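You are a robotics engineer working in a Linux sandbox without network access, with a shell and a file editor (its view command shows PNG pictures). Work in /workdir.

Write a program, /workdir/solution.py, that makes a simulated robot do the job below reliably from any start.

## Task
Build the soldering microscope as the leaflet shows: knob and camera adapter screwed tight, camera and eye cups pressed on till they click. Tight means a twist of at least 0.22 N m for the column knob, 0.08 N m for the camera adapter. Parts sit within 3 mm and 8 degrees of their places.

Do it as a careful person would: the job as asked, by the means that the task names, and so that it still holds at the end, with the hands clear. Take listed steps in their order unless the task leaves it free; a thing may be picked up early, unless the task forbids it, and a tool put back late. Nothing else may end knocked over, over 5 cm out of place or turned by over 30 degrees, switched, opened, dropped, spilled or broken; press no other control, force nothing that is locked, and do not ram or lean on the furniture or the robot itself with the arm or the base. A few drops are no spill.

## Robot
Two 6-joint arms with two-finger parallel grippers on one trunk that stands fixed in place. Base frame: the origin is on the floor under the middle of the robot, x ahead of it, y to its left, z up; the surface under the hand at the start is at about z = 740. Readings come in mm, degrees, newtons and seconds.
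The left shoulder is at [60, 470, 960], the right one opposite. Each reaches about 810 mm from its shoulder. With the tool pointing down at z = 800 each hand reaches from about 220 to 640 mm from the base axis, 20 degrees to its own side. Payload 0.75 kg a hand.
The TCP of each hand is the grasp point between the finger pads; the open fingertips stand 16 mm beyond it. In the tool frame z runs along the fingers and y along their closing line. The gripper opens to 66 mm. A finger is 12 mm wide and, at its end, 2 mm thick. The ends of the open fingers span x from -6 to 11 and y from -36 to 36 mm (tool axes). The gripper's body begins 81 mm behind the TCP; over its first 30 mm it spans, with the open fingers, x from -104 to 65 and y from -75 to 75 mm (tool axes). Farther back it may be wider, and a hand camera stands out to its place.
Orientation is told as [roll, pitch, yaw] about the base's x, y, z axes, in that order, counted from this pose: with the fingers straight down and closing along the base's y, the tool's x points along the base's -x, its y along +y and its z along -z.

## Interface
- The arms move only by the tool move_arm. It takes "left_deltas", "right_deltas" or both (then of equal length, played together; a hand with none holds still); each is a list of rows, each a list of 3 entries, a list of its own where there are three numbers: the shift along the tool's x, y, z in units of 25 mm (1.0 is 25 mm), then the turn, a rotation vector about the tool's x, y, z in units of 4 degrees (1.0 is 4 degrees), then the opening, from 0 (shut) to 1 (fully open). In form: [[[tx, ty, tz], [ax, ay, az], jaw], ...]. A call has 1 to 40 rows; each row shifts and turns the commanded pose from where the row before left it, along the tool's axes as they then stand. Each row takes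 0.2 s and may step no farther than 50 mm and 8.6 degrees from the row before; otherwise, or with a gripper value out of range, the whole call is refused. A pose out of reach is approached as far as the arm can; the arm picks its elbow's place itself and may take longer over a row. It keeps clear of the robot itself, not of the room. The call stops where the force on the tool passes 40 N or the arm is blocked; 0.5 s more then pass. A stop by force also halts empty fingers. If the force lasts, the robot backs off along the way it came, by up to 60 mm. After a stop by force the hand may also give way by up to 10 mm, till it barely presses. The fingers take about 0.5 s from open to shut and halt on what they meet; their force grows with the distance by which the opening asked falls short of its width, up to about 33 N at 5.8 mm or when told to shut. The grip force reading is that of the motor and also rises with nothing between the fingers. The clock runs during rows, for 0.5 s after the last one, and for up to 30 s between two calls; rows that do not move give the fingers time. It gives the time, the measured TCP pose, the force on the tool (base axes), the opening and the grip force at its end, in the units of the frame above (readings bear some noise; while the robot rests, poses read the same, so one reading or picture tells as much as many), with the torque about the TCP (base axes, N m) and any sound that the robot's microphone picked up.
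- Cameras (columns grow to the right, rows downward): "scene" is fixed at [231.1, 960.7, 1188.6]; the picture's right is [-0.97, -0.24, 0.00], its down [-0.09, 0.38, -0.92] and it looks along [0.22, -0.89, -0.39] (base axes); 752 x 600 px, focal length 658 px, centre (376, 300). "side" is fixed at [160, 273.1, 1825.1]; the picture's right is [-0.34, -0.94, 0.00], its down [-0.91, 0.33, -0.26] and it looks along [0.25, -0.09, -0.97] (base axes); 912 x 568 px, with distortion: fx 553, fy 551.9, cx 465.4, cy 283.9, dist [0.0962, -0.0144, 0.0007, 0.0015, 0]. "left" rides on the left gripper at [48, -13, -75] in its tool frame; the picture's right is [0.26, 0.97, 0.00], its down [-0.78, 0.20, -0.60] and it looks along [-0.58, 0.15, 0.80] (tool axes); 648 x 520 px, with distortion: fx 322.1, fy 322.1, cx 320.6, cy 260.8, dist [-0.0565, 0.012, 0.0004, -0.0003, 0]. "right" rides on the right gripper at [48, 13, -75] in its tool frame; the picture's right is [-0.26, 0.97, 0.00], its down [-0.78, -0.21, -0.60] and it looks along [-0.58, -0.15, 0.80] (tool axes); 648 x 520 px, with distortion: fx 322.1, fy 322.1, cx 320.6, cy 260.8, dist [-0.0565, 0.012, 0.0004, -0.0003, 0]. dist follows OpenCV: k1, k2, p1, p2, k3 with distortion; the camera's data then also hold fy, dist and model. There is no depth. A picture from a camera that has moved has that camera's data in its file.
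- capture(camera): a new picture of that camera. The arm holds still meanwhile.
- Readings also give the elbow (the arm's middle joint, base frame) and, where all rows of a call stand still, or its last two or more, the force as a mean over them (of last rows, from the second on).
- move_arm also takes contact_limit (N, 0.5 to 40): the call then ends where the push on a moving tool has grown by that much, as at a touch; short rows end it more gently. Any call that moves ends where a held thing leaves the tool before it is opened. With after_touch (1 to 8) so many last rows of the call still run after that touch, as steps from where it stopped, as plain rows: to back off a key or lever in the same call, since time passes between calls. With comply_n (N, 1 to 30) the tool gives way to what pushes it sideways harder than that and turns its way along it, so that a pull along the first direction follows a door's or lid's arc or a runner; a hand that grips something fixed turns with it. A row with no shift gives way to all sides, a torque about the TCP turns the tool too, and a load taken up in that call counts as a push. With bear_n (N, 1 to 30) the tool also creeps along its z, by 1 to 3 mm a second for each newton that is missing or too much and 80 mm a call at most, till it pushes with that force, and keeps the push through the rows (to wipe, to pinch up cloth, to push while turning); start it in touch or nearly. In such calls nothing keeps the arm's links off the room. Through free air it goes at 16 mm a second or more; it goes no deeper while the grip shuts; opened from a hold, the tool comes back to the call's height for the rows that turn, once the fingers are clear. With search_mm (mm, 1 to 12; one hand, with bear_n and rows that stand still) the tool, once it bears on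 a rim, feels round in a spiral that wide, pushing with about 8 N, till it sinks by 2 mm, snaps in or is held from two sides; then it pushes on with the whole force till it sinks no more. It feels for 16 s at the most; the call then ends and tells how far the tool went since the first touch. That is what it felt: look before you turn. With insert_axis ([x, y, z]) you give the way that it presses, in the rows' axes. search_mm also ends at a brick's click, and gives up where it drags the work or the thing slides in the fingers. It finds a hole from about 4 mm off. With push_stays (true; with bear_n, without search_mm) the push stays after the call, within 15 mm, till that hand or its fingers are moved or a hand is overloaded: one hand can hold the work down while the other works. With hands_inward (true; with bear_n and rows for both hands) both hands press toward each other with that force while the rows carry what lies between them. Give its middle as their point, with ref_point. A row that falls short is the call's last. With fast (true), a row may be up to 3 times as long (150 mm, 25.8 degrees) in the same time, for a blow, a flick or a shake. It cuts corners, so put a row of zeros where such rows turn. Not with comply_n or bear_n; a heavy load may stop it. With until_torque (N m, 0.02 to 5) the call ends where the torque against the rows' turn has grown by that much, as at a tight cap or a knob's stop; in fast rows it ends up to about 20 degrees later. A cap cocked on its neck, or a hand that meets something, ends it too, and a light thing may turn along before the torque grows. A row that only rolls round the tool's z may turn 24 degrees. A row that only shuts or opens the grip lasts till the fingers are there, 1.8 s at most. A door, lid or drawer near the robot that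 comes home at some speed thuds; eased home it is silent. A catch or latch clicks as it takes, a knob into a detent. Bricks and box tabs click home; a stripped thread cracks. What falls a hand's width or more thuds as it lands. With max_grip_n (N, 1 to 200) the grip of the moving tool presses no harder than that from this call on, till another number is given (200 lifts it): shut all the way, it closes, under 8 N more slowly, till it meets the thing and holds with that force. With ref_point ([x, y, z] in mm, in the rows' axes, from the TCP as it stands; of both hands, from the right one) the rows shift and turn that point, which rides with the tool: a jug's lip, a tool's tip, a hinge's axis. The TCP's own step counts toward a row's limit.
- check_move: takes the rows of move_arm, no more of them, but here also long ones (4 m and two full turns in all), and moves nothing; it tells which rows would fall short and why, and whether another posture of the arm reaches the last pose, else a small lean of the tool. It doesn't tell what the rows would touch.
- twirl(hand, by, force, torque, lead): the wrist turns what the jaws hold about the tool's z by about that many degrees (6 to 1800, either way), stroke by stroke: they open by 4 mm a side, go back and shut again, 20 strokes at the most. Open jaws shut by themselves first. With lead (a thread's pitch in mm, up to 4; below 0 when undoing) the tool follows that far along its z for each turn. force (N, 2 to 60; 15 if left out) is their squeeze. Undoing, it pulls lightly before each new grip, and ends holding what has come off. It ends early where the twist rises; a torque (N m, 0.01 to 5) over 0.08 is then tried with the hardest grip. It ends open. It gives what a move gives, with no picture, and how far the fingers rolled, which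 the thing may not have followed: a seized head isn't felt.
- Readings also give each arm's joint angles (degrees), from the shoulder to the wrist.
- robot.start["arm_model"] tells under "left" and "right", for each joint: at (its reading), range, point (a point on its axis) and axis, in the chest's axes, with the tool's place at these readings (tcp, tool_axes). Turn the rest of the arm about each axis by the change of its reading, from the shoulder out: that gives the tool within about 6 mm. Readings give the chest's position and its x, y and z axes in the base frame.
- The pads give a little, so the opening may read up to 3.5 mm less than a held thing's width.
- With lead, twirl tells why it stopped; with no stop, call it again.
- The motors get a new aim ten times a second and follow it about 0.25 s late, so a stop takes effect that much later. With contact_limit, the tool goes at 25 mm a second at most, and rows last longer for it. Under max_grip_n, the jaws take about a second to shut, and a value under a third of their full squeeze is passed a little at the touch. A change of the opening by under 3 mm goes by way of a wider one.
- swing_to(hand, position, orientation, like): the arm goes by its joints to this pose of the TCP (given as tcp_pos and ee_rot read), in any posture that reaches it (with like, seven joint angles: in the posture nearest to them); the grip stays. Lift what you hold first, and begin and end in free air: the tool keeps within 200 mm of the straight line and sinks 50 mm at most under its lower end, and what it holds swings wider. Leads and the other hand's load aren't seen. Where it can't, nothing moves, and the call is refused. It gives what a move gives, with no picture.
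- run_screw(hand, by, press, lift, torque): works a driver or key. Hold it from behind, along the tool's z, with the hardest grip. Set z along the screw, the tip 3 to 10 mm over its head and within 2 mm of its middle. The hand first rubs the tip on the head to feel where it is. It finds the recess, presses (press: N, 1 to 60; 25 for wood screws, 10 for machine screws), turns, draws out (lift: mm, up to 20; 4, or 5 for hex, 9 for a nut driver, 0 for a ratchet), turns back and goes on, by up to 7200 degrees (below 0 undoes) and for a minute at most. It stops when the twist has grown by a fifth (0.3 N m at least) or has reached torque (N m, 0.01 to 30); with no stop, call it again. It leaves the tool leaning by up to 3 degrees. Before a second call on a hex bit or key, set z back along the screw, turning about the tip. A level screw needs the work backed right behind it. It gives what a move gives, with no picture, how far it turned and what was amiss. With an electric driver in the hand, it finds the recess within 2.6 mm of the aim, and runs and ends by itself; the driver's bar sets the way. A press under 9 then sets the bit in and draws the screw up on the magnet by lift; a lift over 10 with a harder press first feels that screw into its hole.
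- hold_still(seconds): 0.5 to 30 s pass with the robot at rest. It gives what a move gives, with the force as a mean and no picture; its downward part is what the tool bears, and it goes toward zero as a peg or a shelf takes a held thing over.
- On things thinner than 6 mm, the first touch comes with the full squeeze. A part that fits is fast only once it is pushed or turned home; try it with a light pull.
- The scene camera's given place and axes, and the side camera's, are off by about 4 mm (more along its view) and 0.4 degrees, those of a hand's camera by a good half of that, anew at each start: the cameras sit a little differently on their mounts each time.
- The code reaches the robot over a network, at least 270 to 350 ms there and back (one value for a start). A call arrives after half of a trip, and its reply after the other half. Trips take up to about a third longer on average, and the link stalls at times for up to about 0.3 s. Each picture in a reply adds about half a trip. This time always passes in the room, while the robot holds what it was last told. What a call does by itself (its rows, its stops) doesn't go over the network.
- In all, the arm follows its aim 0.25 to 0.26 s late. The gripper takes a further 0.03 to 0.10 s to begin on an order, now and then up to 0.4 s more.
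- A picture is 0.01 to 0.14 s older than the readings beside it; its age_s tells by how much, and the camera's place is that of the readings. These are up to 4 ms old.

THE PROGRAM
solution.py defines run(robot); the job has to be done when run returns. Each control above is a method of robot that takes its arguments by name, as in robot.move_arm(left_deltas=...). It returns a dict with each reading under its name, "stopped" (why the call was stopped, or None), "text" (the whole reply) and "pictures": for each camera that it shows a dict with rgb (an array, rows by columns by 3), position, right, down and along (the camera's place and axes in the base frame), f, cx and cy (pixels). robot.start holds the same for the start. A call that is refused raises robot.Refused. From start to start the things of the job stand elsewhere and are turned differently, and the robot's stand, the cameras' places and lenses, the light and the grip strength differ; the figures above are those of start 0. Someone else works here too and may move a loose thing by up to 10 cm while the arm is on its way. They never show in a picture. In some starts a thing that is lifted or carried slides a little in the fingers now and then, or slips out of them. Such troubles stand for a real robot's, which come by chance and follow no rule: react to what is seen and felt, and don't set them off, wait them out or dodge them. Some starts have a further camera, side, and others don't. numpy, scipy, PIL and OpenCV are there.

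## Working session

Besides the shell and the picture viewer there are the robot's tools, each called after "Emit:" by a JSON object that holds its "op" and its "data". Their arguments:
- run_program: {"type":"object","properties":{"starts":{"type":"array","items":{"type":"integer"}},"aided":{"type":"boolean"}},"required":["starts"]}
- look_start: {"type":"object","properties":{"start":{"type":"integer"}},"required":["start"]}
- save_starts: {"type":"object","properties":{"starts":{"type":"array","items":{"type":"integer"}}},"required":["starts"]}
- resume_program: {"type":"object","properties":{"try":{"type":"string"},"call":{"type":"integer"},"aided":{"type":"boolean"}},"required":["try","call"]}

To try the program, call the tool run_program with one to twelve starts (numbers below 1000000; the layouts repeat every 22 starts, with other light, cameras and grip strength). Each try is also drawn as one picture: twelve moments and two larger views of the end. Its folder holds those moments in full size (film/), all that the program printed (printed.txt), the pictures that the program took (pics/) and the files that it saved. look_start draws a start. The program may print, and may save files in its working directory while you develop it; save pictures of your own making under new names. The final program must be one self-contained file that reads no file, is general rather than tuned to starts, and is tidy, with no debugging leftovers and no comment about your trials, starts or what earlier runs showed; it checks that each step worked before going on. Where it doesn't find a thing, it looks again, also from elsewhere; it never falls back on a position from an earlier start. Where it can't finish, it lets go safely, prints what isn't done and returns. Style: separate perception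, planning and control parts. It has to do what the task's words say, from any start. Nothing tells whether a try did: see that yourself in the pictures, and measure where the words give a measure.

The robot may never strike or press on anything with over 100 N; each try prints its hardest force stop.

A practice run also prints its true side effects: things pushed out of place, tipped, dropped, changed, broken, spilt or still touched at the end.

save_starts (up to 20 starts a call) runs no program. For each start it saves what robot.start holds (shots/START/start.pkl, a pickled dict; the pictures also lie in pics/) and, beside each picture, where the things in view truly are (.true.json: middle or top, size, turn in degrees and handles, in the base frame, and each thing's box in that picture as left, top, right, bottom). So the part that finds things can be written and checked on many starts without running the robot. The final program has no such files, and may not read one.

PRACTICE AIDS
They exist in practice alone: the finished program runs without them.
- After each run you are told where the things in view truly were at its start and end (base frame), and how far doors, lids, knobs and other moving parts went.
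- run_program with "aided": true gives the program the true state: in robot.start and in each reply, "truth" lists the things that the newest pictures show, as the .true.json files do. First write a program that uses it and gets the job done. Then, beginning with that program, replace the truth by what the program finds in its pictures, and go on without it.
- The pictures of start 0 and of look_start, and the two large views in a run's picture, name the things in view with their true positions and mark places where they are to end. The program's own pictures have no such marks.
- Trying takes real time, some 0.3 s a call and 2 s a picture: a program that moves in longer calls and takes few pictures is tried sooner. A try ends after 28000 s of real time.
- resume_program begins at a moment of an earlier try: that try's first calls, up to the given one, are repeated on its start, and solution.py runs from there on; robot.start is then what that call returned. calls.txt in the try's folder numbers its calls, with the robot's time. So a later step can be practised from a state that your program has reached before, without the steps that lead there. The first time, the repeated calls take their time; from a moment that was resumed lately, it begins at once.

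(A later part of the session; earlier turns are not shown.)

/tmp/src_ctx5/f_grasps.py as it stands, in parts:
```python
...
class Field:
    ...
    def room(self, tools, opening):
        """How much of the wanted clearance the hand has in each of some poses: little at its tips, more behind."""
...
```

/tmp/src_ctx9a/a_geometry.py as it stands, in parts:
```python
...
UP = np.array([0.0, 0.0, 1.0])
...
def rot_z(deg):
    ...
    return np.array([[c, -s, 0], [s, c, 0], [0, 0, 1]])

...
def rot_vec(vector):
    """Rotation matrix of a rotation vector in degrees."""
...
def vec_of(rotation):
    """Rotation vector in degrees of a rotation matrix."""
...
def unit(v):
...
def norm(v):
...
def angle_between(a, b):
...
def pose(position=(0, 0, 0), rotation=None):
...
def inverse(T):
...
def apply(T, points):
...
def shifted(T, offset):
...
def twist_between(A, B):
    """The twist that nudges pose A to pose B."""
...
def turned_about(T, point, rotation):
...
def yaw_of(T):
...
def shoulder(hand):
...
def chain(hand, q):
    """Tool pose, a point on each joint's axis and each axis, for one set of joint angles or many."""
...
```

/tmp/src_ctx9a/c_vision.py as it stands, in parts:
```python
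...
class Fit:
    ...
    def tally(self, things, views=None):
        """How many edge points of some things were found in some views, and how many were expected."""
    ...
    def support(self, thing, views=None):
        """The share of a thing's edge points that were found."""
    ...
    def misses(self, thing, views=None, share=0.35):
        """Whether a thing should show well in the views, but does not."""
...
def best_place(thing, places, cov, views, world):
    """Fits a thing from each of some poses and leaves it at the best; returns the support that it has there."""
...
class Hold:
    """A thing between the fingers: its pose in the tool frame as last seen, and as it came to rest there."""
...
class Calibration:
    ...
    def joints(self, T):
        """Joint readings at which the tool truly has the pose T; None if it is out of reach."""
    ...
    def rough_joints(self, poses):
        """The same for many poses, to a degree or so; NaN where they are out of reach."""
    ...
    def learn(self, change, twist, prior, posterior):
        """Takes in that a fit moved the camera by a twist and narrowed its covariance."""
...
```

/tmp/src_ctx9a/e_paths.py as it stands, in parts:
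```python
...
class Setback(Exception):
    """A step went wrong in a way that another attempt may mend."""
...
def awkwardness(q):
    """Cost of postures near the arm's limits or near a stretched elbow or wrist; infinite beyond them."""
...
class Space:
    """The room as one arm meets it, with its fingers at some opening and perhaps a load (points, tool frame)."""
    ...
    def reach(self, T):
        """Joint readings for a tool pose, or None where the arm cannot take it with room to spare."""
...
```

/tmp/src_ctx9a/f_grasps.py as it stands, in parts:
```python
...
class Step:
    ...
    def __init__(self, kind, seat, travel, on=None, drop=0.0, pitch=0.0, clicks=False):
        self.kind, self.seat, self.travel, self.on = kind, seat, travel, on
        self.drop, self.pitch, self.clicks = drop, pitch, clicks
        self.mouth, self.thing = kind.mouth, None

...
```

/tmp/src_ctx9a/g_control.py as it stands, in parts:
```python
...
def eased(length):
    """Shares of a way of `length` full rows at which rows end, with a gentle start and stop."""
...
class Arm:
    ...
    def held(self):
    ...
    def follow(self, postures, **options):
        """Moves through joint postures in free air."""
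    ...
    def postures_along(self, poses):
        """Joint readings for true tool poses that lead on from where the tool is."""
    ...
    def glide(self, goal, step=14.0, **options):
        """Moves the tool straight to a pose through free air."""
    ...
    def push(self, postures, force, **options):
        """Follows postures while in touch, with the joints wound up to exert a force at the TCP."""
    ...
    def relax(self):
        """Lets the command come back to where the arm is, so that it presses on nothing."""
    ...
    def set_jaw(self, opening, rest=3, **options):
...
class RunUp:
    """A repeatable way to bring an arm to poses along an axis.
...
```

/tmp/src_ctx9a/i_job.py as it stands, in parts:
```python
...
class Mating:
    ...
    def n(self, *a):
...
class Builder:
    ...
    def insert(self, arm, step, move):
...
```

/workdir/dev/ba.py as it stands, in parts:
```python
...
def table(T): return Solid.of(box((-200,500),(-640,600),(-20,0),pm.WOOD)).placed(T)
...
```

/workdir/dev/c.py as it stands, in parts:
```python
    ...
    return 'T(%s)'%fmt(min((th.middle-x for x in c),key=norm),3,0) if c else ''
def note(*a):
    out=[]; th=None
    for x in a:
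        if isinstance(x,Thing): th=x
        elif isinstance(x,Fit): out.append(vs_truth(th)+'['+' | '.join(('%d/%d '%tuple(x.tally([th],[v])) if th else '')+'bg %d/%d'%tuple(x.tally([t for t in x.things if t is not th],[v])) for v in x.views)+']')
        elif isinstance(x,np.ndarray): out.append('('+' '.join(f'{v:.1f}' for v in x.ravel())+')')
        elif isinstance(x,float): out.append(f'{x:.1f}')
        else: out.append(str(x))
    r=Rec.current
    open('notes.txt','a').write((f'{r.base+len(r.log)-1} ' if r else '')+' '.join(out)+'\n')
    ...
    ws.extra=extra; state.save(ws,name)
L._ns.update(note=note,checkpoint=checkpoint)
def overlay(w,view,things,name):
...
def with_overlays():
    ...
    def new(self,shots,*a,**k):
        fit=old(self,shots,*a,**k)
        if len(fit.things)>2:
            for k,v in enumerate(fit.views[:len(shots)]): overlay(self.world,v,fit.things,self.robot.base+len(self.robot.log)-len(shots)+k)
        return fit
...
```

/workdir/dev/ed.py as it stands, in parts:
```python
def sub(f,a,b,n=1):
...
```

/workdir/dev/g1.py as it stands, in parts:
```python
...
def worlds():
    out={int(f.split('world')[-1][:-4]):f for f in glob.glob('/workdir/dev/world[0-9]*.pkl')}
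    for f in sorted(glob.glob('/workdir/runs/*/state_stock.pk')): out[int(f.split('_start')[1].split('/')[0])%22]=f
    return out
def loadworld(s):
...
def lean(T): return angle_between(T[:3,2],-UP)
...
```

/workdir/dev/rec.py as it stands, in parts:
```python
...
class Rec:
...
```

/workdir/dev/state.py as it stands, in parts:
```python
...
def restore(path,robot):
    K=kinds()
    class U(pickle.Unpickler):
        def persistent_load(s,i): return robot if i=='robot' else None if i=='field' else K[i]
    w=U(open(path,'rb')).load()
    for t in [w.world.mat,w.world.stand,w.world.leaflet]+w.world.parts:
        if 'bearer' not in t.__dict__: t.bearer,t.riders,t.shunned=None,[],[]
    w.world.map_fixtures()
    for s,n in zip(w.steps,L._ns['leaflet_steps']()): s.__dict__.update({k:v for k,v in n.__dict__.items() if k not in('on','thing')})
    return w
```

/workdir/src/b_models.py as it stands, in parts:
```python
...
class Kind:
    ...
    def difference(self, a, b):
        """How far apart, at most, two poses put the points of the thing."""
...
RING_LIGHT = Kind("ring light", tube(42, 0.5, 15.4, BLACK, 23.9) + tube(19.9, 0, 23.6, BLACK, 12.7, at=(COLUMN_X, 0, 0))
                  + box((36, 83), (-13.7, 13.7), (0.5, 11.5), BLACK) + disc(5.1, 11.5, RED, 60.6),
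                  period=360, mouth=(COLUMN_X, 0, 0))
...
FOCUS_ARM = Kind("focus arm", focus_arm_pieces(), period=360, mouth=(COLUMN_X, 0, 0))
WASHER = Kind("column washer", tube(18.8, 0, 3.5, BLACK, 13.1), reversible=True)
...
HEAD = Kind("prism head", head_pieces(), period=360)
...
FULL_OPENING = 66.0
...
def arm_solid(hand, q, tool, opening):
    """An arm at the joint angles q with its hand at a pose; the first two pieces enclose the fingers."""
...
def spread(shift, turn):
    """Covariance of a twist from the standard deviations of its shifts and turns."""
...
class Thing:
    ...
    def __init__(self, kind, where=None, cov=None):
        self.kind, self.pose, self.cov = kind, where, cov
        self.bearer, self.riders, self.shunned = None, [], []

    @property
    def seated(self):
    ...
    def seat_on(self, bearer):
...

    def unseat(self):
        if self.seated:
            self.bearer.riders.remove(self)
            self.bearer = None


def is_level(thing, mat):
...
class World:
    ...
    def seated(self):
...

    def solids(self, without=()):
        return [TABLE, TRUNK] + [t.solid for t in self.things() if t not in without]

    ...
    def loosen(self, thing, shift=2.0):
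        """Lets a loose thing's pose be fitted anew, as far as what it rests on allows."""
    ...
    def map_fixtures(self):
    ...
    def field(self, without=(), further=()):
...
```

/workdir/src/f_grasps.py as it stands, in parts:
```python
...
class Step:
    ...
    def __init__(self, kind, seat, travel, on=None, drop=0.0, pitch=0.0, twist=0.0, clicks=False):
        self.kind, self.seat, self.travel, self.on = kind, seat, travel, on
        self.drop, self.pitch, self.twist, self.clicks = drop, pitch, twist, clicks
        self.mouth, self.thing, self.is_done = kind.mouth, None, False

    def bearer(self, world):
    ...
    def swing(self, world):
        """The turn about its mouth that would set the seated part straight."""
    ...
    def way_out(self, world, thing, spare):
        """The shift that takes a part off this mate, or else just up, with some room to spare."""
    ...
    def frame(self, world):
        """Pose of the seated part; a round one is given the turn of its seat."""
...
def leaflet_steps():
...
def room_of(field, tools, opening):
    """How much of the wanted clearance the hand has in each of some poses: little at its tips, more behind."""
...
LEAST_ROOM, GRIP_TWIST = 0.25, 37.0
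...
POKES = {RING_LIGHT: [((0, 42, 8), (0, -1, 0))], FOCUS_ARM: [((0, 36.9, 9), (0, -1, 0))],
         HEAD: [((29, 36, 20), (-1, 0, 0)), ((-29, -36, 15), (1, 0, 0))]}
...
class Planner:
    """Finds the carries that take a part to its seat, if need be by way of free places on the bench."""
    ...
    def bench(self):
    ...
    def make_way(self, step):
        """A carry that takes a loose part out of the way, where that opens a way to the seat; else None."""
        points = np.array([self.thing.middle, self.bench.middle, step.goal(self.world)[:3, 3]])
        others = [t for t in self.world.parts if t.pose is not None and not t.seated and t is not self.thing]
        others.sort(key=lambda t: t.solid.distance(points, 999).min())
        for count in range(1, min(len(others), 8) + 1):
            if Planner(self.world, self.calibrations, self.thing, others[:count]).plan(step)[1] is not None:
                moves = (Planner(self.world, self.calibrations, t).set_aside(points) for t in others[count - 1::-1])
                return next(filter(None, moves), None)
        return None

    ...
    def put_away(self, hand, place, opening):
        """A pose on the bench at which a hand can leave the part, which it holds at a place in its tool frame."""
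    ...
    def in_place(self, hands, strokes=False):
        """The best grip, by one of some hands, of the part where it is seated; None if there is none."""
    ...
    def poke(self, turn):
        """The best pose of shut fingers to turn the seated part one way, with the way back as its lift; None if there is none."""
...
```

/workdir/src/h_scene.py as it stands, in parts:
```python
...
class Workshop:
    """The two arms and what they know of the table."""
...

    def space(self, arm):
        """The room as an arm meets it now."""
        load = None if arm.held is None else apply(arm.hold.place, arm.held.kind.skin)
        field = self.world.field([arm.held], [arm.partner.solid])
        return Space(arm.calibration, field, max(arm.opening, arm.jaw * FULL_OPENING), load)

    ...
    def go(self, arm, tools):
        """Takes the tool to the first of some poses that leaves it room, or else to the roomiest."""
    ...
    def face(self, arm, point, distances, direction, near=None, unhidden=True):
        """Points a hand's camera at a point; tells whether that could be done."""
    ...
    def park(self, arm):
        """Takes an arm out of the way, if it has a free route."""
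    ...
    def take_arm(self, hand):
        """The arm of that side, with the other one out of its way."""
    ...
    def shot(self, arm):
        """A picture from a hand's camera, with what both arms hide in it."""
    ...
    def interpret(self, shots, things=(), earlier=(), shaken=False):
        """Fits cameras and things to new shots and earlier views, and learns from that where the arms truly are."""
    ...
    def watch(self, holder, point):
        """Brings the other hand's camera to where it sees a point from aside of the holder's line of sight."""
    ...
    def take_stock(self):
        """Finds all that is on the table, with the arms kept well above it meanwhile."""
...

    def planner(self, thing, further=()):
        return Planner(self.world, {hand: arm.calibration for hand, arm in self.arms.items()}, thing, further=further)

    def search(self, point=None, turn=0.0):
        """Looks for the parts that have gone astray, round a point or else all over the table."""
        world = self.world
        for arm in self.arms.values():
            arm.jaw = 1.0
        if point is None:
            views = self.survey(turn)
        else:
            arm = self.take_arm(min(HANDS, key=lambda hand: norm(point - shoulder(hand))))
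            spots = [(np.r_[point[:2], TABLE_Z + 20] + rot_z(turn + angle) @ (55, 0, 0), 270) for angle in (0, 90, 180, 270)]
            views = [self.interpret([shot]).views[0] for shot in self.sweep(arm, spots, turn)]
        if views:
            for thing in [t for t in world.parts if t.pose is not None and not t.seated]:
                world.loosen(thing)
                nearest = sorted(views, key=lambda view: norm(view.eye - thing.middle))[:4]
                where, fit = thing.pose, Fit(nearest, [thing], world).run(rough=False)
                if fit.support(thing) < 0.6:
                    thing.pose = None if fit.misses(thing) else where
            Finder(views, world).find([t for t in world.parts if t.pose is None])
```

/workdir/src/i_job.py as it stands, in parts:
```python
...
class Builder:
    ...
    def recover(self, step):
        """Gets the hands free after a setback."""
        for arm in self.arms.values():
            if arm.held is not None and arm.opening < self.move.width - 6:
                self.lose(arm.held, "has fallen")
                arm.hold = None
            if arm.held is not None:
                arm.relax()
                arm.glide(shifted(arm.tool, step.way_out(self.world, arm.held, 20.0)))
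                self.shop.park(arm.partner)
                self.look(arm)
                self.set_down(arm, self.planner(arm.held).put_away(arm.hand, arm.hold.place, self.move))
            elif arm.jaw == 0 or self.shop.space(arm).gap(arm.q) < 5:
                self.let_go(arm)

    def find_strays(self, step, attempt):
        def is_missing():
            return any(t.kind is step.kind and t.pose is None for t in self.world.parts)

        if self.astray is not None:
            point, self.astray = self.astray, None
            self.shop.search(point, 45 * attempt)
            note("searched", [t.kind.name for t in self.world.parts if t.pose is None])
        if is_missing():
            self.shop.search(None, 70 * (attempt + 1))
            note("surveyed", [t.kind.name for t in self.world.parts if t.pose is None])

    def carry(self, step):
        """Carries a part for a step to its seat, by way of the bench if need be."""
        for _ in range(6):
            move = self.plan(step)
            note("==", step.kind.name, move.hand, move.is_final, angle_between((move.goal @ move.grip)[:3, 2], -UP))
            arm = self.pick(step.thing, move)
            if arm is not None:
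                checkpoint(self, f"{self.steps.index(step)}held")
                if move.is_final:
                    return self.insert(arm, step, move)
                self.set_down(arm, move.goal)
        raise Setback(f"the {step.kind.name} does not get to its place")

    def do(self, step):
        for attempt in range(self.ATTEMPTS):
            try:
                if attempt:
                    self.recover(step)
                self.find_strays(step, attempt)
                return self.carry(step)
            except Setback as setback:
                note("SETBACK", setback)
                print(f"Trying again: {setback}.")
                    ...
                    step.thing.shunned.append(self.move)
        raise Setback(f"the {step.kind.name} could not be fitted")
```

```bash
cd /workdir && rm src/i_job.py && cat > src/i_handling.py <<'E'
# ======================================================================================
# Control: taking hold of parts and putting them down
# ======================================================================================


class Handler:
    """Picks, carries and pushes parts; it knows each hand's latest move, and where a part went astray."""

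    def __init__(self, shop):
        self.shop, self.world = shop, shop.world
        self.moves, self.astray = {}, None

    def lose(self, thing, why):
        self.astray, thing.pose, thing.is_caught = thing.middle, None, False
        return Setback(f"the {thing.kind.name} {why}")

    def is_empty(self, arm):
        return arm.opening < self.moves[arm.hand].width - 6

    def inspect(self, arm, thing, earlier=()):
        """Looks at a loose part and at those round it, and notes which are no longer there."""
        others = [t for t in self.world.loose() if t is not thing]
        others = sorted(others, key=lambda t: norm(t.middle - thing.middle))[:0 if earlier else 3]
        for loose in (thing, *others):
            self.world.loosen(loose, 2.0 if loose is thing else 0.7)
        fit = self.shop.look(arm, [thing, *others], earlier=earlier)
        note("inspect", thing, fit, *[f"{t.kind.name} {fit.tally([t])}" for t in others])
        for loose in (thing, *others):
            if fit.misses(loose, fit.views[:1], 0.45 if loose is thing else 0.25):
                raise self.lose(loose, "is not where it was")
        return fit.views[0]

    def close_on(self, arm, move, look):
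        """Brings the fingers round a part, with a look on the way, and shuts them; returns its pose in the tool frame."""
        thing, self.moves[arm.hand], arm.jaw = move.thing, move, move.opening / FULL_OPENING

        def tool(back):
            return shifted(thing.pose @ move.grip @ pose(-back * UP), -1.5 * (thing.kind is WASHER) * UP)

        self.shop.go(arm, [tool(back) for back in (45, 60, 80)])
        if norm(arm.tool[:3, 3] - tool(0)[:3, 3]) > 54:
            arm.glide(tool(45), 10.0)
        run_up = RunUp(arm, tool(10), -tool(0)[:3, 2])
        run_up.to(tool(28))
        arm.learn(tool(28), 0.9)
        look()
        for _ in range(3):
            run_up.to(tool(0))
            miss = twist_between(tool(0), arm.tool)[:3]
            note("in", miss, arm.stopped or "")
            if norm(miss) < 1.6 or arm.stopped:
                break
            arm.learn(tool(0), 0.7)
        if norm(miss) > 3.5:
            raise Setback(f"the fingers do not get round the {thing.kind.name}")
        place = inverse(arm.tool) @ thing.pose
        arm.set_jaw(0, 5)
        note("shut", move.width, arm.opening)
        if not -4.5 < arm.opening - move.width < 2.5:
            raise Setback(f"the fingers have not closed on the {thing.kind.name}")
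        return shifted(place, [0, -apply(place, move.grip[:3, 3])[1], 0])

    def pick(self, move):
        """Takes a part up; returns the arm, or None if the part lies otherwise than was thought."""
        thing, planned, tool = move.thing, move.thing.pose, move.thing.pose @ move.grip
        arm = self.shop.take_arm(move.hand)
        arm.jaw = move.opening / FULL_OPENING
        sight, side = (tool @ arm.calibration.mount)[:3, 2], tool[:3, 1]
        slant = sight * [0.7, 0.7, 1] + side * math.copysign(0.6, side @ (thing.middle - shoulder(arm.hand))) - 0.2 * UP
        near = arm.calibration.joints(tool @ pose(-30 * UP))
        self.shop.face(arm, thing.middle, np.add((150, 200, 280), thing.kind.radius), slant, near)
        far = self.inspect(arm, thing)
        if thing.kind.difference(planned, thing.pose) > 6:
            return None
        arm.hold = Hold(thing, self.close_on(arm, move, lambda: self.inspect(arm, thing, [far])), move.contact)
        arm.glide(shifted(arm.tool, move.lift))
        self.look(arm)
        note("held", thing, FIT, twist_between(arm.hold.rest, arm.hold.place))
        return arm

    def look(self, arm, helper=None, shaken=False):
        """Looks at a held part, and makes sure that it is still there."""
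        self.shop.look(arm, (), helper, shaken=shaken)
        if self.is_empty(arm):
            raise Setback(f"the {arm.held.kind.name} has slipped from the fingers")

    def let_go(self, arm):
        arm.relax()
        arm.hold = None
        arm.set_jaw(self.moves[arm.hand].opening if arm.hand in self.moves else arm.opening, 4)
        arm.glide(arm.tool @ pose(-38 * UP), 10.0)

    def set_down(self, arm, goal):
        thing = arm.held

        def tool(rise):
            return shifted(goal, rise * UP) @ inverse(arm.hold.place)

        self.shop.go(arm, [tool(rise) for rise in (30, 50, 80)])
        self.look(arm)
        arm.glide(tool(-1.0), 7.0)
        for _ in range(2):
            if thing.pose[2, 3] > goal[2, 3] + 1.5:
                arm.glide(tool(-2.0), 3.0)
        note("down", twist_between(tool(0), arm.tool), arm.force)
        self.let_go(arm)
        self.inspect(arm, thing)

    def steady(self, arm, thing, choices):
        """A hand takes hold of a seated part, clear of the first set of solids that allows it; tells whether it could."""
        move = next(filter(None, (self.shop.planner(thing, solids).in_place([arm.hand]) for solids in choices)), None)
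        if move is not None:
            note("steady", move.width, (thing.pose @ move.grip)[:3, 2], move.grip[:3, 3])
            self.close_on(arm, move, lambda: self.shop.look(arm, [thing]))
        return move is not None

    def straighten(self, step):
        """Turns a seated part that has swung aside back to its place, with the tips of shut fingers."""
        thing, move = step.thing, self.shop.planner(step.thing).poke(step.swing(self.world))
        if move is None:
            raise Setback(f"the {thing.kind.name} cannot be set straight")
        arm = self.shop.take_arm(move.hand)
        self.moves[arm.hand], arm.jaw = move, 0.0

        def tool(back):
            straight = turned_about(thing.pose, apply(thing.pose, step.mouth), rot_z(step.swing(self.world)))
            return shifted(straight @ move.grip, back * move.lift)

        def swung():
            return (thing.pose @ move.grip - tool(0))[:3, 3] @ move.lift

        self.shop.go(arm, [tool(swung() + back) for back in (22, 35)])
        run_up, aim = RunUp(arm, tool(0), move.lift), 0.0
        run_up.to(tool(swung() + 7))
        arm.learn(tool(swung() + 7), 0.8)
        for attempt in range(4):
            self.shop.look(arm, [thing], shaken=True)
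            note("poke", thing, FIT, step.swing(self.world), swung(), twist_between(tool(0), arm.tool)[:3], arm.force, yaws())
            if swung() < 0.6:
                break
            aim = max(aim - 0.7 * swung() * (attempt > 0), -4.0)
            run_up.to(tool(aim))
        arm.glide(tool(swung() + 25), 8.0)
E
cat > src/j_fitting.py <<'E'
# ======================================================================================
# Control: fitting a part to its mate
# ======================================================================================


class Mating:
    """A part on its way to the pose `goal` at its seat; its places are those of its mouth, in a frame at the mate's entrance."""

    def __init__(self, world, step, goal):
        self.world, self.step, self.thing = world, step, step.thing
        self.mouth = inverse(goal) @ step.goal(world) @ pose(step.mouth)

    @property
    def gate(self):
        return self.step.goal(self.world) @ pose(self.step.mouth + self.step.travel * UP)

    @property
    def axis(self):
        return self.gate[:3, 2]

    @property
    def state(self):
        return inverse(self.gate) @ self.thing.pose @ self.mouth

    @property
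    def aside(self):
        return norm(self.state[:2, 3])

    @property
    def depth(self):
        return -self.state[2, 3]

    @property
    def height(self):
        """How far the part is from its seat."""
        return self.step.travel - self.depth

    @property
    def is_home(self):
        return abs(self.height) < 2 and self.aside < 2.2 and norm(vec_of(self.state[:3, :3])) < 6

    def has_entered(self, margin=0.0):
        """Whether the mate guides the part, or else the part is so well over it that it may be let go."""
        if self.step.drop > self.step.travel:
            return (self.aside < 0.6 + margin and self.depth > -3.5) or (self.aside < 1.6 and self.depth > 0.6)
        return self.aside < 2.5 + 0.3 * self.depth and self.depth > margin + min(1.8, 0.55 * self.step.travel)

    def place(self, height, aside=(0, 0), turn=None):
        """The part's pose with its mouth at some height over the entrance."""
        return self.gate @ pose((*aside, height), turn) @ inverse(self.mouth)


class Strokes:
    """Turns a part on its thread by arcs about the thread's axis, with a new grip for each."""

    def __init__(self, arm, mating, opening):
        self.arm, self.mating, self.opening = arm, mating, opening
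        self.grip, self.turned = inverse(arm.hold.place), 0.0
        self.first, self.last = 0, 0

    def tool(self, turn):
        sunk = min(self.turned / 360 * self.mating.step.pitch + 0.4, self.mating.step.travel)
        return self.mating.place(-sunk, turn=rot_z(turn)) @ self.grip

    @property
    def at(self):
        return yaw_of(inverse(self.mating.gate) @ self.arm.tool @ inverse(self.grip) @ self.mating.mouth)

    def limit(self, space, way, most):
        """How far the hand can go round one way, in reach and with room."""
        turn, before = 0, self.arm.q
        while abs(turn) < most:
            tool = self.tool(turn + way)
            q, low = space.reach(tool), shifted(tool, -self.mating.step.travel * self.mating.axis)
            if q is None or np.abs(q - before).max() > 14 or awkwardness(q) > 2.5 or room_of(space.field, low[None], self.opening)[0] < LEAST_ROOM:
                break
            turn, before = turn + way, q
        return turn

    def find_range(self, space):
        self.last = self.limit(space, -5, 90)
        self.first = self.limit(space, 5, 115 + self.last)

    def sweep(self, share):
        """The room that the arm takes on a share of its range."""
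        tools = [self.tool(turn) for turn in np.linspace(self.first * share, self.last * share, 6)]
        return [arm_solid(self.arm.hand, self.arm.calibration.rough_joints(tool), tool, self.opening) for tool in tools]

    def arc(self, end, pace):
        start = self.at
        return self.arm.postures_along([self.tool(start + (end - start) * share) for share in eased(abs(end - start) / pace)])

    def turn(self, press=0.0, pace=6.0, **options):
        """Grips the part and turns it on; returns how far."""
        arm, start = self.arm, self.at
        arm.jaw = 0.0
        arm.push(self.arc(self.last, pace), -press * self.mating.axis, wait=1, **options)
        self.turned += start - self.at
        return start - self.at

    def go_back(self):
        arm, goal = self.arm, self.tool(self.first)
        arm.jaw = self.opening / FULL_OPENING
        arm.follow(self.arc(self.first, 7.0), wait=1)
        for _ in range(2):
            if norm(twist_between(goal, arm.tool)[:3]) > 3.5:
                note("  back", twist_between(goal, arm.tool)[:3], arm.stopped or "")
                arm.learn(goal, 0.5)
                RunUp(arm, goal, self.mating.axis).to(goal)


class Fitting(Mating):
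    """One hand brings the part that it holds home, while the other watches or holds the work."""

    def __init__(self, handler, arm, step, goal):
        super().__init__(handler.world, step, goal)
        self.handler, self.shop, self.arm = handler, handler.shop, arm
        self.helper, self.run_up, self.name = None, None, step.kind.name

    def tool(self, height, aside=(0, 0)):
        return self.place(height, aside) @ inverse(self.arm.hold.place)

    def look(self, shaken=False):
        self.handler.look(self.arm, self.helper, shaken)

    def hover(self):
        """Brings the part's mouth close over its mate, and the other hand's camera beside it."""
        self.shop.go(self.arm, [self.tool(height) for height in (30, 45)])
        self.look()
        tell(self, "above", FIT)
        self.helper = self.shop.watch(self.arm, self.gate[:3, 3] + 8 * self.axis)
        self.run_up = RunUp(self.arm, self.tool(0), self.axis)
        for height, gain in ((15, 0.9), (4, 0.7)):
            self.run_up.to(self.tool(height))
            self.arm.learn(self.tool(height), gain)
            self.look()
            tell(self, "hover", FIT)

    def enter(self):
        """Dips the part's mouth at its mate till it goes in."""
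        step, random = self.step, np.random.default_rng(0)
        for attempt in range(14):
            aside = random.normal(size=2) * 0.06 * attempt * (step.drop < step.travel)
            self.run_up.to(self.tool(-min(5.0, step.travel + 1), aside))
            tell(self, "try", aside)
            if self.has_entered(0.4) or attempt % 3 == 1:
                self.look(shaken=True)
                tell(self, "look", FIT)
                if self.has_entered(0.04 * attempt * (step.drop > step.travel)):
                    return
            self.arm.learn(self.tool(0, aside), 0.6, self.axis)
        raise Setback(f"the {self.name} does not go in")

    def slide_home(self):
        """Lowers the part along its mate in short moves, backing off where it sticks, and presses it lightly home."""
        arm, step, sticks = self.arm, self.step, 0
        while self.height > 4 and sticks < 3:
            depth = min(self.depth + 20, step.travel - 1)
            arm.press(self.tool(-depth), step=6.0)
            tell(self, "slid")
            if self.depth < depth - 5 or self.aside > 4:
                sticks += 1
                arm.press(self.tool(2 - self.depth))
                self.look(shaken=True)
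                tell(self, "stuck", FIT)
            elif depth == step.travel - 1:
                break
        for _ in range(2 * (sticks < 3)):
            if self.height > step.drop + 0.3:
                arm.press(self.tool(-step.travel - 1.5), -3 * self.axis)
                tell(self, "pressed")

    def touch(self):
        """Centres the part over a mate that may hold it from the first touch on, and sets it on lightly."""
        for _ in range(4):
            self.run_up.to(self.tool(4))
            tell(self, "hop")
            miss = self.aside
            self.arm.learn(self.tool(4), 0.6)
            if miss < 0.6:
                break
        self.look()
        tell(self, "look", FIT)
        self.run_up.to(self.tool(-1.5))
        tell(self, "touch")
        self.look(shaken=True)
        tell(self, "look", FIT, yaws())

    def snap(self):
        """Presses the part on, harder each time, till it clicks."""
        for force in (0, 4, 8, 12, 16, 20, 25, 30):
            self.arm.press(self.tool(-self.step.travel), -force * self.axis)
            tell(self, "press", force)
            if "click" in self.arm.sound:
                return
            self.look(shaken=True)
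            tell(self, "look", FIT, yaws())
        raise Setback(f"the {self.name} does not click")

    def screw(self):
        """Turns the part down its thread; tells whether its twist has then stopped three strokes running.

        A bearer that would turn along is held by the other hand or else pressed on its seat.
        """
        arm, step, self.helper, self.thing.is_caught = self.arm, self.step, None, True
        strokes, press, stops = Strokes(arm, self, self.handler.moves[arm.hand].opening), 0.0, 0
        if step.on is not None:
            strokes.find_range(self.shop.space(arm, alone=True))
            press = 14.0 * (not self.handler.steady(arm.partner, step.on.thing, map(strokes.sweep, (1.0, 0.7, 0.4, 0.0))))
        if arm.partner.jaw > 0:
            self.shop.park(arm.partner)
        strokes.find_range(self.shop.space(arm))
        note("range", strokes.first, strokes.last, press)
        if strokes.first - strokes.last < 20:
            raise Setback(f"there is no room to turn the {self.name}")
        strokes.turn(max(press, 2.0))
        tell(self, "turn")
        while stops < 3 and strokes.turned < 360 * (step.travel / step.pitch + 3):
            strokes.go_back()
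            turned = strokes.turn(press, 3.0 if stops else 6.0, until_torque=step.twist + 0.08)
            tell(self, "turn", strokes.turned, turned, arm.opening, arm.torque * 100, yaws(arm))
            if self.handler.is_empty(arm):
                return False
            stops = 1 + stops * (turned < 20) if "torque" in (arm.stopped or "") else 0
        self.strokes = strokes
        return stops == 3

    def confirm(self):
        """Looks at the part that was let go, if need be from elsewhere too, and makes sure that it sits in its place."""
        arm, step, thing = self.arm, self.step, self.thing
        for turn in (None, 40, -40):
            thing.pose, thing.cov = self.place(-step.travel), spread(1.5, 2.0)
            if turn is not None:
                sight = rot_z(turn) @ unit((thing.middle - shoulder(arm.hand)) * [1, 1, 0]) - 0.6 * UP
                self.shop.face(arm, thing.middle, np.add((130, 180, 250), thing.kind.radius), sight)
            fit = self.shop.look(arm, [thing], self.helper, shaken=True)
            tell(self, "left", FIT, yaws())
            if fit.support(thing) > 0.6 and self.is_home:
                return
        tilts = [None] + [rot_vec(rot_z(turn) @ (10, 0, 0)) for turn in (0, 90, 180, 270)]
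        places = [self.place(height, turn=tilt) for height in np.linspace(-step.travel, 0, 3) for tilt in tilts]
        if best_place(thing, places, spread(2.5, 4.0), fit.views, self.world) < 0.5:
            raise self.handler.lose(thing, "is not in its place")
        tell(self, "found")
        thing.is_caught = thing.is_caught and self.depth > 1.5
        raise Setback(f"the {self.name} does not sit right")

    def finish(self, is_fast=True):
        for arm in (self.arm, self.arm.partner):
            if arm.jaw == 0:
                self.handler.let_go(arm)
        self.confirm()
        if not is_fast:
            raise Setback(f"the {self.name} is not tight")
        self.thing.seat_on(self.step.bearer(self.world))

    def run(self):
        if not self.thing.is_caught:
            self.hover()
            if self.step.pitch or self.step.clicks:
                self.touch()
            else:
                self.enter()
                self.slide_home()
        if self.step.clicks:
            self.snap()
        self.finish(self.screw() if self.step.pitch else True)
E
cat > src/k_job.py <<'E'
# ======================================================================================
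# The job: building step by step
# ======================================================================================


class Builder:
    """Takes the steps of the leaflet one by one, and tries again after a setback."""

    ATTEMPTS, STRAIGHT = 8, {FOCUS_ARM: 0.7, HEAD: 1.5, RING_LIGHT: 0.9}

    def __init__(self, robot):
        self.shop, self.steps = Workshop(robot), leaflet_steps()
        self.world, self.arms, self.handler = self.shop.world, self.shop.arms, Handler(self.shop)
        self.troubles, self.move = (Setback, robot.Refused, np.linalg.LinAlgError), None

    def plan(self, step):
        """The next carry for a step: of the handiest part of its kind, or else of a part that is in the way."""
        things = [t for t in self.world.loose() if t.kind is step.kind]
        if not things:
            raise Setback(f"no {step.kind.name} has been found")
        moves = [min((self.shop.planner(thing).plan(step) for thing in things), key=lambda option: option[0])[1]]
        move = next(filter(None, itertools.chain(moves, (self.shop.planner(thing).make_way(step) for thing in things))), None)
        if move is None:
            raise self.handler.lose(things[0], "seems to lie where no hand can take it")
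        return move

    def take_again(self, step):
        """Takes hold of a part that has caught on its thread; returns the arm."""
        thing, thing.pose = step.thing, step.goal(self.world)
        self.move = self.shop.planner(thing).in_place(HANDS, strokes=True)
        if self.move is None:
            raise Setback(f"no hand can turn the {thing.kind.name}")
        arm = self.shop.take_arm(self.move.hand)
        arm.hold = Hold(thing, self.handler.close_on(arm, self.move, lambda: self.shop.look(arm, shaken=True)), self.move.contact)
        return arm

    def carry(self, step):
        """Carries a part for a step to its seat, by way of the bench if need be."""
        if step.thing is not None and step.thing.is_caught:
            return Fitting(self.handler, self.take_again(step), step, step.goal(self.world)).run()
        for _ in range(8):
            move = self.move = self.plan(step)
            note("==", move.thing.kind.name, move.hand, move.is_final, move.width, angle_between((move.goal @ move.grip)[:3, 2], -UP))
            arm = self.handler.pick(move)
            if arm is not None and move.is_final:
                step.thing = move.thing
                return Fitting(self.handler, arm, step, move.goal).run()
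            if arm is not None:
                self.handler.set_down(arm, move.goal)
        raise Setback(f"the {step.kind.name} does not get to its place")

    def free_hands(self, step):
        """Gets the hands free after a setback; a part that is held and not fast goes back on the bench."""
        handler = self.handler
        for arm in sorted(self.arms.values(), key=lambda arm: arm.held is not None):
            if arm.held is not None and handler.is_empty(arm):
                handler.lose(arm.held, "has fallen")
                arm.hold = None
            if arm.held is not None and not arm.held.is_caught:
                arm.relax()
                arm.glide(shifted(arm.tool, step.way_out(self.world, arm.held, 20.0)))
                self.shop.park(arm.partner)
                handler.look(arm)
                handler.set_down(arm, self.shop.planner(arm.held).put_away(arm.hand, arm.hold.place, handler.moves[arm.hand].opening))
            elif arm.jaw == 0 or arm.held is not None or self.shop.space(arm).gap(arm.q) < 5:
                handler.let_go(arm)

    def find_strays(self, step, attempt):
        """Looks for parts that went astray: round where they were, and then, if the step needs one, all over the table."""
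        point, self.handler.astray = self.handler.astray, None
        if point is not None:
            self.shop.search(point, 45 * attempt)
            note("searched", [t.kind.name for t in self.world.parts if t.pose is None])
        if any(t.kind is step.kind and t.pose is None for t in self.world.parts):
            self.shop.search(None, 70 * (attempt + 1))
            note("surveyed", [t.kind.name for t in self.world.parts if t.pose is None])

    def do(self, step):
        for attempt in range(self.ATTEMPTS):
            try:
                self.move = None
                if attempt:
                    self.free_hands(step)
                self.find_strays(step, attempt)
                return self.carry(step)
            except self.troubles as trouble:
                note("SETBACK", trouble)
                print(f"Trying again: {trouble}.")
                if self.move is not None and self.move.thing.pose is not None:
                    self.move.thing.shunned.append(self.move)
        raise Setback(f"the {step.kind.name} could not be fitted")

    def set_straight(self):
        """Turns back the parts that have swung on their seats during the work."""
        for _ in range(3):
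            self.shop.review()
            swung = [step for kind, most in self.STRAIGHT.items() for step in self.steps
                     if step.kind is kind and abs(step.swing(self.world)) > most]
            note("review", FIT, [round(step.swing(self.world), 1) for step in self.steps if step.kind in self.STRAIGHT], yaws())
            if not swung:
                return
            for step in swung:
                try:
                    self.handler.straighten(step)
                except self.troubles as trouble:
                    note("SETBACK", trouble)
                    print(f"Trying again: {trouble}.")
                    self.free_hands(step)

    def build(self):
        self.shop.take_stock()
        for step in self.steps:
            self.do(step)
        self.set_straight()

    def leave(self):
        """Lets go safely, takes the hands away and tells what is not done."""
        undone = [step for step in self.steps if step.thing is None or not step.thing.seated]
        actions = [functools.partial(self.free_hands, step) for step in undone[:1]]
        for action in actions + [functools.partial(self.shop.park, arm) for arm in self.arms.values()]:
            try:
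                if self.world.fixtures is not None:
                    action()
            except self.troubles as trouble:
                print(f"While taking the hands away: {trouble}.")
        print(f"Not fitted: {', '.join(step.kind.name for step in undone)}." if undone else "The microscope is built.")


def run(robot):
    builder = Builder(robot)
    try:
        builder.build()
    except builder.troubles as trouble:
        print(f"Giving up: {trouble}.")
    builder.leave()
E
cat > /tmp/e2.py <<'E'
import sys; sys.path.insert(0,'/workdir/dev')
from ed import *
f='src/b_models.py'
sub(f,'''
    def unseat(self):
        if self.seated:
            self.bearer.riders.remove(self)
            self.bearer = None
''','')
sub(f,'''        self.bearer, self.riders, self.shunned = None, [], []
''','''        self.bearer, self.riders, self.shunned, self.is_caught = None, [], [], False
''')
sub(f,'''    def solids(self, without=()):''','''    def loose(self):
        return [t for t in self.parts if t.pose is not None and not t.seated and not t.is_caught]

    def solids(self, without=()):''')
f='src/f_grasps.py'
sub(f,'[t for t in self.world.parts if t.pose is not None and not t.seated and t is not self.thing]','[t for t in self.world.loose() if t is not self.thing]')
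sub(f,'self.mouth, self.thing, self.is_done = kind.mouth, None, False','self.mouth, self.thing = kind.mouth, None')
f='src/h_scene.py'
sub(f,'[t for t in world.parts if t.pose is not None and not t.seated]','world.loose()')
sub(f,'''    def space(self, arm):
        """The room as an arm meets it now."""''','''    def space(self, arm, alone=False):
        """The room as an arm meets it now, or would without the other."""''')
sub(f,'[arm.partner.solid])\n        return Space','[] if alone else [arm.partner.solid])\n        return Space')
sub(f,'''    def planner(self''','''    def review(self):
        """Looks at the assembly with both hands, from either side of its front."""
        point, arms = apply(self.world.stand.pose, (30, 0, 150)), []
        for arm in self.arms.values():
            arm.jaw = 1.0
            if self.face(arm, point, (290, 340, 400), (0.8, -0.45 * SIDE[arm.hand], -0.4), unhidden=False):
                arms.append(arm)
        if not arms:
            raise Setback("no hand gets a view of the microscope")
        return self.interpret([self.shot(arm) for arm in arms], self.world.seated(), shaken=True)

    def planner(self''')
f='dev/c.py'
sub(f,'''    for x in a:
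        if isinstance(x,Thing)''','''    for x in a:
        if x is FIT: x=FIT.last
        if isinstance(x,Thing)''')
sub(f,'def note(*a):','''class FIT: last=None; count=0
def yaws(arm=None):
    r=Rec.current
    if r is None: return ''
    if arm is not None:
        FIT.count+=1
        if r.truth is None or not(FIT.count%4==0 or arm.stopped): return ''
        r.capture(camera=arm.hand)
    return ' '.join(f"{n[:4]}:{x['yaw']+90:.0f}/{x['tilt']}"+(f"z{x['centre'][2]:.0f}" if n in('knob','adapter') else '') for n in ('ring light','focus','head','knob','adapter') for x in r.truth or [] if n in x['name'] and x['centre'][2]>830)
def tell(m,what,*a): note(what,m.thing,*a,m.state[:3,3],f"h {m.height:.1f}",vec_of(m.state[:3,:3]),"F",m.arm.force,(m.arm.stopped or "")[:60],m.arm.sound)
def note(*a):''')
sub(f,'checkpoint=checkpoint)','checkpoint=checkpoint,FIT=FIT,yaws=yaws,tell=tell)')
sub(f,'''        fit=old(self,shots,*a,**k)
''','''        fit=FIT.last=old(self,shots,*a,**k)
''')
f='dev/state.py'
sub(f,'''    w.world.map_fixtures()''','''        t.__dict__.setdefault('is_caught',False)
    w.world.map_fixtures()''')
E
python /tmp/e2.py && cat > dev/g5.py <<'E'
# offline: steadying grips, stroke ranges and pokes for each stand position
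from c import *
import g1,time
class FA:
    def __init__(s,hand,cal): s.hand,s.calibration=hand,cal; s.hold=None; s.opening=45; s.jaw=0
    tool=Arm.tool; solid=Arm.solid; held=Arm.held
w,cal=g1.loadworld(9)
for t in w.parts: t.is_caught=False
w.leaflet.pose=None; w.clutter=[]
for x,y in [(503,40),(552,40),(502,-60),(551,-112),(502,-110),(451,40),(452,-210),(453,-10),(452,-110),(403,-10)]:
    w.mat.pose=w.stand.pose=pose((x,y,740)); w.map_fixtures(); steps=leaflet_steps(); w.stand.riders=[]
    for t in w.parts: t.pose=None; t.bearer=None; t.riders=[]
    out=f'({x},{y})'; t0=time.time()
    for st in steps:
        th=next(t for t in w.parts if t.kind is st.kind and not t.seated); th.pose=st.goal(w); st.thing=th
        if st.pitch:
            for hand in HANDS:
                m=Planner(w,cal,th).in_place([hand],True)
                if m is None: out+=f' {hand[0]}:-'; continue
                arm=FA(hand,cal[hand]); arm.hold=Hold(th,inverse(m.grip),m.contact); arm.q=cal[hand].joints(th.pose@m.grip)
                s=Strokes(arm,Mating(w,st,th.pose),m.opening); s.find_range(Space(cal[hand],w.field([th]))); out+=f' {st.kind.name[-4:]} {hand[0]} {g1.lean(th.pose@m.grip):.0f} [{s.first},{s.last}]'
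                if st.on is not None:
                    for share in (1,.7,.4,0):
                        h=Planner(w,cal,st.on.thing,further=s.sweep(share)).in_place([OTHER[hand]])
                        if h is not None: break
                    if h is None: out+=' NOHOLD'; continue
                    T=st.on.thing.pose@h.grip; s.find_range(Space(cal[hand],w.field([th],[arm_solid(h.hand,cal[h.hand].rough_joints(T),T,h.width)])))
                    out+=f' hold{share} w{h.width:.0f} {g1.lean(T):.0f} [{s.first},{s.last}]'
        th.seat_on(st.bearer(w))
    out+='\n      '
    for st in steps:
        if st.kind in POKES:
            for turn in (1,-1):
                m=Planner(w,cal,st.thing).poke(turn); out+=f' {st.kind.name[:4]}{turn:+d} '+('NONE' if m is None else f'{m.hand[0]} {g1.lean(st.thing.pose@m.grip):.0f} {-(st.thing.pose@m.grip)[:3,2]@m.lift:.1f}')
    print(out,round(time.time()-t0))
E
python dev/g5.py
```

```text
(503,40) knob l 60 [5,-30] knob r 60 [5,-10] pter l 40 [5,-90] hold1 w58 70 [5,-90] pter r 50 [5,-45] hold1 w58 70 [5,-45]
       ring+1 l 90 1.0 ring-1 r 80 1.0 focu+1 l 90 1.0 focu-1 r 90 1.0 pris+1 l 90 1.0 pris-1 l 80 1.0 11
(552,40) knob l 60 [5,-15] r:- pter l 50 [0,-10] hold1 w58 90 [0,-10] pter r 60 [0,-25] hold1 w58 70 [0,-25]
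       ring+1 l 80 1.0 ring-1 r 80 1.0 focu+1 l 90 1.0 focu-1 r 80 1.0 pris+1 l 90 1.0 pris-1 l 80 1.0 6
(502,-60) knob l 60 [0,-10] knob r 50 [5,-80] pter l 50 [5,-45] hold1 w58 70 [5,-45] pter r 40 [5,-90] hold1 w58 70 [5,-90]
       ring+1 l 80 1.0 ring-1 r 90 1.0 focu+1 l 90 1.0 focu-1 r 90 1.0 pris+1 r 80 1.0 pris-1 l 90 1.0 7
(551,-112) l:- knob r 50 [10,-65] l:- pter r 40 [15,-90] hold1 w30 87 [15,-30]
       ring+1 l 80 1.0 ring-1 r 90 1.0 focu+1 l 80 1.0 focu-1 r 90 1.0 pris+1 r 80 1.0 pris-1 r 80 1.0 5
(502,-110) l:- knob r 50 [15,-35] l:- pter r 40 [20,-90] hold1 w58 80 [20,-90]
       ring+1 l 70 0.9 ring-1 r 90 1.0 focu+1 l 80 1.0 focu-1 r 90 1.0 pris+1 r 80 1.0 pris-1 r 80 1.0 6
(451,40) knob l 50 [10,-35] knob r 60 [10,-20] pter l 40 [15,-90] hold1 w58 70 [15,-90] pter r 50 [0,-60] hold1 w58 70 [0,-60]
       ring+1 l 90 1.0 ring-1 r 90 1.0 focu+1 l 90 1.0 focu-1 r 90 1.0 pris+1 l 90 1.0 pris-1 l 90 1.0 7
(452,-210) l:- knob r 30 [25,-90] l:- pter r 10 [25,-90] hold1 w58 90 [25,-90]
       ring+1 l 80 1.0 ring-1 r 90 1.0 focu+1 l 80 1.0 focu-1 r 90 1.0 pris+1 r 90 0.9 pris-1 r 80 1.0 5
(453,-10) knob l 50 [10,-65] knob r 50 [10,-75] pter l 50 [5,-10] hold1 w58 70 [5,-10] pter r 40 [15,-90] hold1 w58 70 [15,-90]
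       ring+1 l 90 1.0 ring-1 r 90 1.0 focu+1 l 90 1.0 focu-1 r 90 1.0 pris+1 l 90 1.0 pris-1 l 90 1.0 7
(452,-110) knob l 80 [0,-5] knob r 40 [10,-90] pter l 60 [5,0] hold1 w58 70 [5,0] pter r 30 [25,-90] hold1 w58 70 [25,-90]
       ring+1 l 80 1.0 ring-1 r 90 1.0 focu+1 l 90 1.0 focu-1 r 90 1.0 pris+1 r 80 1.0 pris-1 l 90 1.0 7
(403,-10) knob l 50 [5,-45] knob r 50 [15,-35] pter l 40 [5,-90] hold1 w58 70 [5,-90] pter r 40 [15,-90] hold1 w58 70 [15,-90]
       ring+1 l 80 1.0 ring-1 r 90 1.0 focu+1 l 90 1.0 focu-1 r 90 1.0 pris+1 l 90 1.0 pris-1 l 90 1.0 6
```

```bash
cd /workdir && cat > dev/g6.py <<'E'
from c import *
import g1,time
w,cal=g1.loadworld(9)
w.leaflet.pose=None; w.clutter=[]
for x,y,hand in [(552,40,'left'),(503,40,'left'),(502,-110,'right')]:
    w.mat.pose=w.stand.pose=pose((x,y,740)); w.map_fixtures(); steps=leaflet_steps(); w.stand.riders=[]
    for t in w.parts: t.pose=None; t.bearer=None; t.riders=[]
    for st in steps[:11]:
        th=next(t for t in w.parts if t.kind is st.kind and not t.seated); th.pose=st.goal(w); st.thing=th; th.seat_on(st.bearer(w))
    m=Planner(w,cal,th).in_place([hand],True); sp=Space(cal[hand],w.field([th])); print(x,y,m.grip[:3,2],m.grip[:3,3])
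    for turn in range(20,-61,-10):
        T=th.pose@pose(rotation=rot_z(turn))@m.grip; q=cal[hand].rough_joints(T)
        print(turn,q.round(),awkwardness(q).round(1),room_of(sp.field,T[None],m.opening).round(2),room_of(sp.field,shifted(T,-5.3*UP)[None],m.opening).round(2))
E
python dev/g6.py; sed -n '/^def joints_for/,$p' src/a_geometry.py
```

```text
552 40 [ 0.84 -0.22 -0.5 ] [-3.21  0.86 23.01]
20 [47. nan nan nan nan nan] inf [1.] [1.]
10 [ 45.  59.  29. -47.  51.  58.] inf [1.] [1.]
0 [ 42.  51.  43. -42.  37.  52.] 0.6 [1.] [1.]
-10 [ 39.  48.  50. -29.  27.  35.] 0.4 [1.] [1.]
-20 [36. 47. 52. -3. 23.  4.] 0.6 [1.] [1.]
-30 [ 33.  48.  50.  26.  26. -29.] 0.4 [1.] [1.]
-40 [ 30.  51.  45.  41.  35. -48.] 0.5 [1.] [1.]
-50 [ 28.  57.  32.  46.  49. -55.] 2.0 [1.] [1.]
-60 [25. nan nan nan nan nan] inf [1.] [1.]
503 40 [ 0.87  0.   -0.5 ] [-3.96  0.   27.01]
20 [52. nan nan nan nan nan] inf [1.] [1.]
10 [ 51.  61.  25. -55.  69.  72.] inf [1.] [1.]
0 [ 50.  49.  47. -56.  54.  74.] 0.3 [1.] [1.]
-10 [ 47.  43.  58. -56.  41.  70.] 0.0 [1.] [1.]
-20 [ 44.  40.  65. -51.  29.  61.] 0.1 [1.] [1.]
-30 [ 41.  38.  68. -34.  19.  39.] 1.0 [1.] [1.]
-40 [38. 37. 69.  9. 15. -9.] 1.4 [1.] [1.]
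-50 [ 34.  38.  67.  42.  22. -47.] 0.6 [1.] [1.]
-60 [ 31.  41.  62.  53.  33. -63.] 0.0 [1.] [1.]
502 -110 [ 0.2   0.74 -0.64] [-0.63 -2.35 24.67]
20 [ 22.  63.  15.  43.  85. -72.] inf [1.] [1.]
10 [ 23.  48.  44.  43.  68. -75.] 0.5 [1.] [1.]
0 [ 25.  41.  56.  42.  56. -71.] 0.0 [1.] [1.]
-10 [ 27.  37.  65.  39.  44. -63.] 0.0 [1.] [1.]
-20 [ 29.  33.  71.  33.  35. -51.] 0.0 [1.] [1.]
-30 [ 32.  31.  74.  19.  27. -32.] 0.2 [1.] [1.]
-40 [35. 31. 75. -3. 24. -4.] 0.4 [1.] [1.]
-50 [ 38.  31.  74. -25.  26.  25.] 0.2 [1.] [1.]
-60 [ 41.  33.  71. -40.  34.  46.] 0.0 [1.] [1.]
def joints_for(hand, T):
    """Joint angles, elbow up and wrist bent forward, for one tool pose or many; NaN beyond the arm's length."""
    s, upper = -SIDE[hand], math.hypot(UPPER_ARM[0], UPPER_ARM[2])
    x, y, z = np.moveaxis(T[..., :3, 3] - T[..., :3, 2] * WRIST_TO_TCP - shoulder(hand), -1, 0)
    r = np.hypot(x, y)
    d = np.hypot(r, z)
    d = np.where((d > 120) & (d < upper + FOREARM), d, np.nan)
    azimuth, lean = np.arctan2(y, x), np.arctan2(r, z)
    lift = lean - np.arccos((upper ** 2 + d * d - FOREARM ** 2) / (2 * upper * d)) - math.atan2(UPPER_ARM[0], UPPER_ARM[2])
    pitch = lean + np.arccos((FOREARM ** 2 + d * d - upper ** 2) / (2 * FOREARM * d))
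    ca, sa, cp, sp = (f(angle)[..., None] for angle in (azimuth, pitch) for f in (np.cos, np.sin))
    outward, across = ca * T[..., 0, :3] + sa * T[..., 1, :3], ca * T[..., 1, :3] - sa * T[..., 0, :3]
    under, along = cp * outward - sp * T[..., 2, :3], sp * outward + cp * T[..., 2, :3]
    return np.degrees(np.stack([s * azimuth, lift, pitch - lift, s * np.arctan2(across[..., 2], under[..., 2]),
                                np.arccos(np.clip(along[..., 2], -1, 1)), s * np.arctan2(along[..., 1], -along[..., 0])], -1))
```

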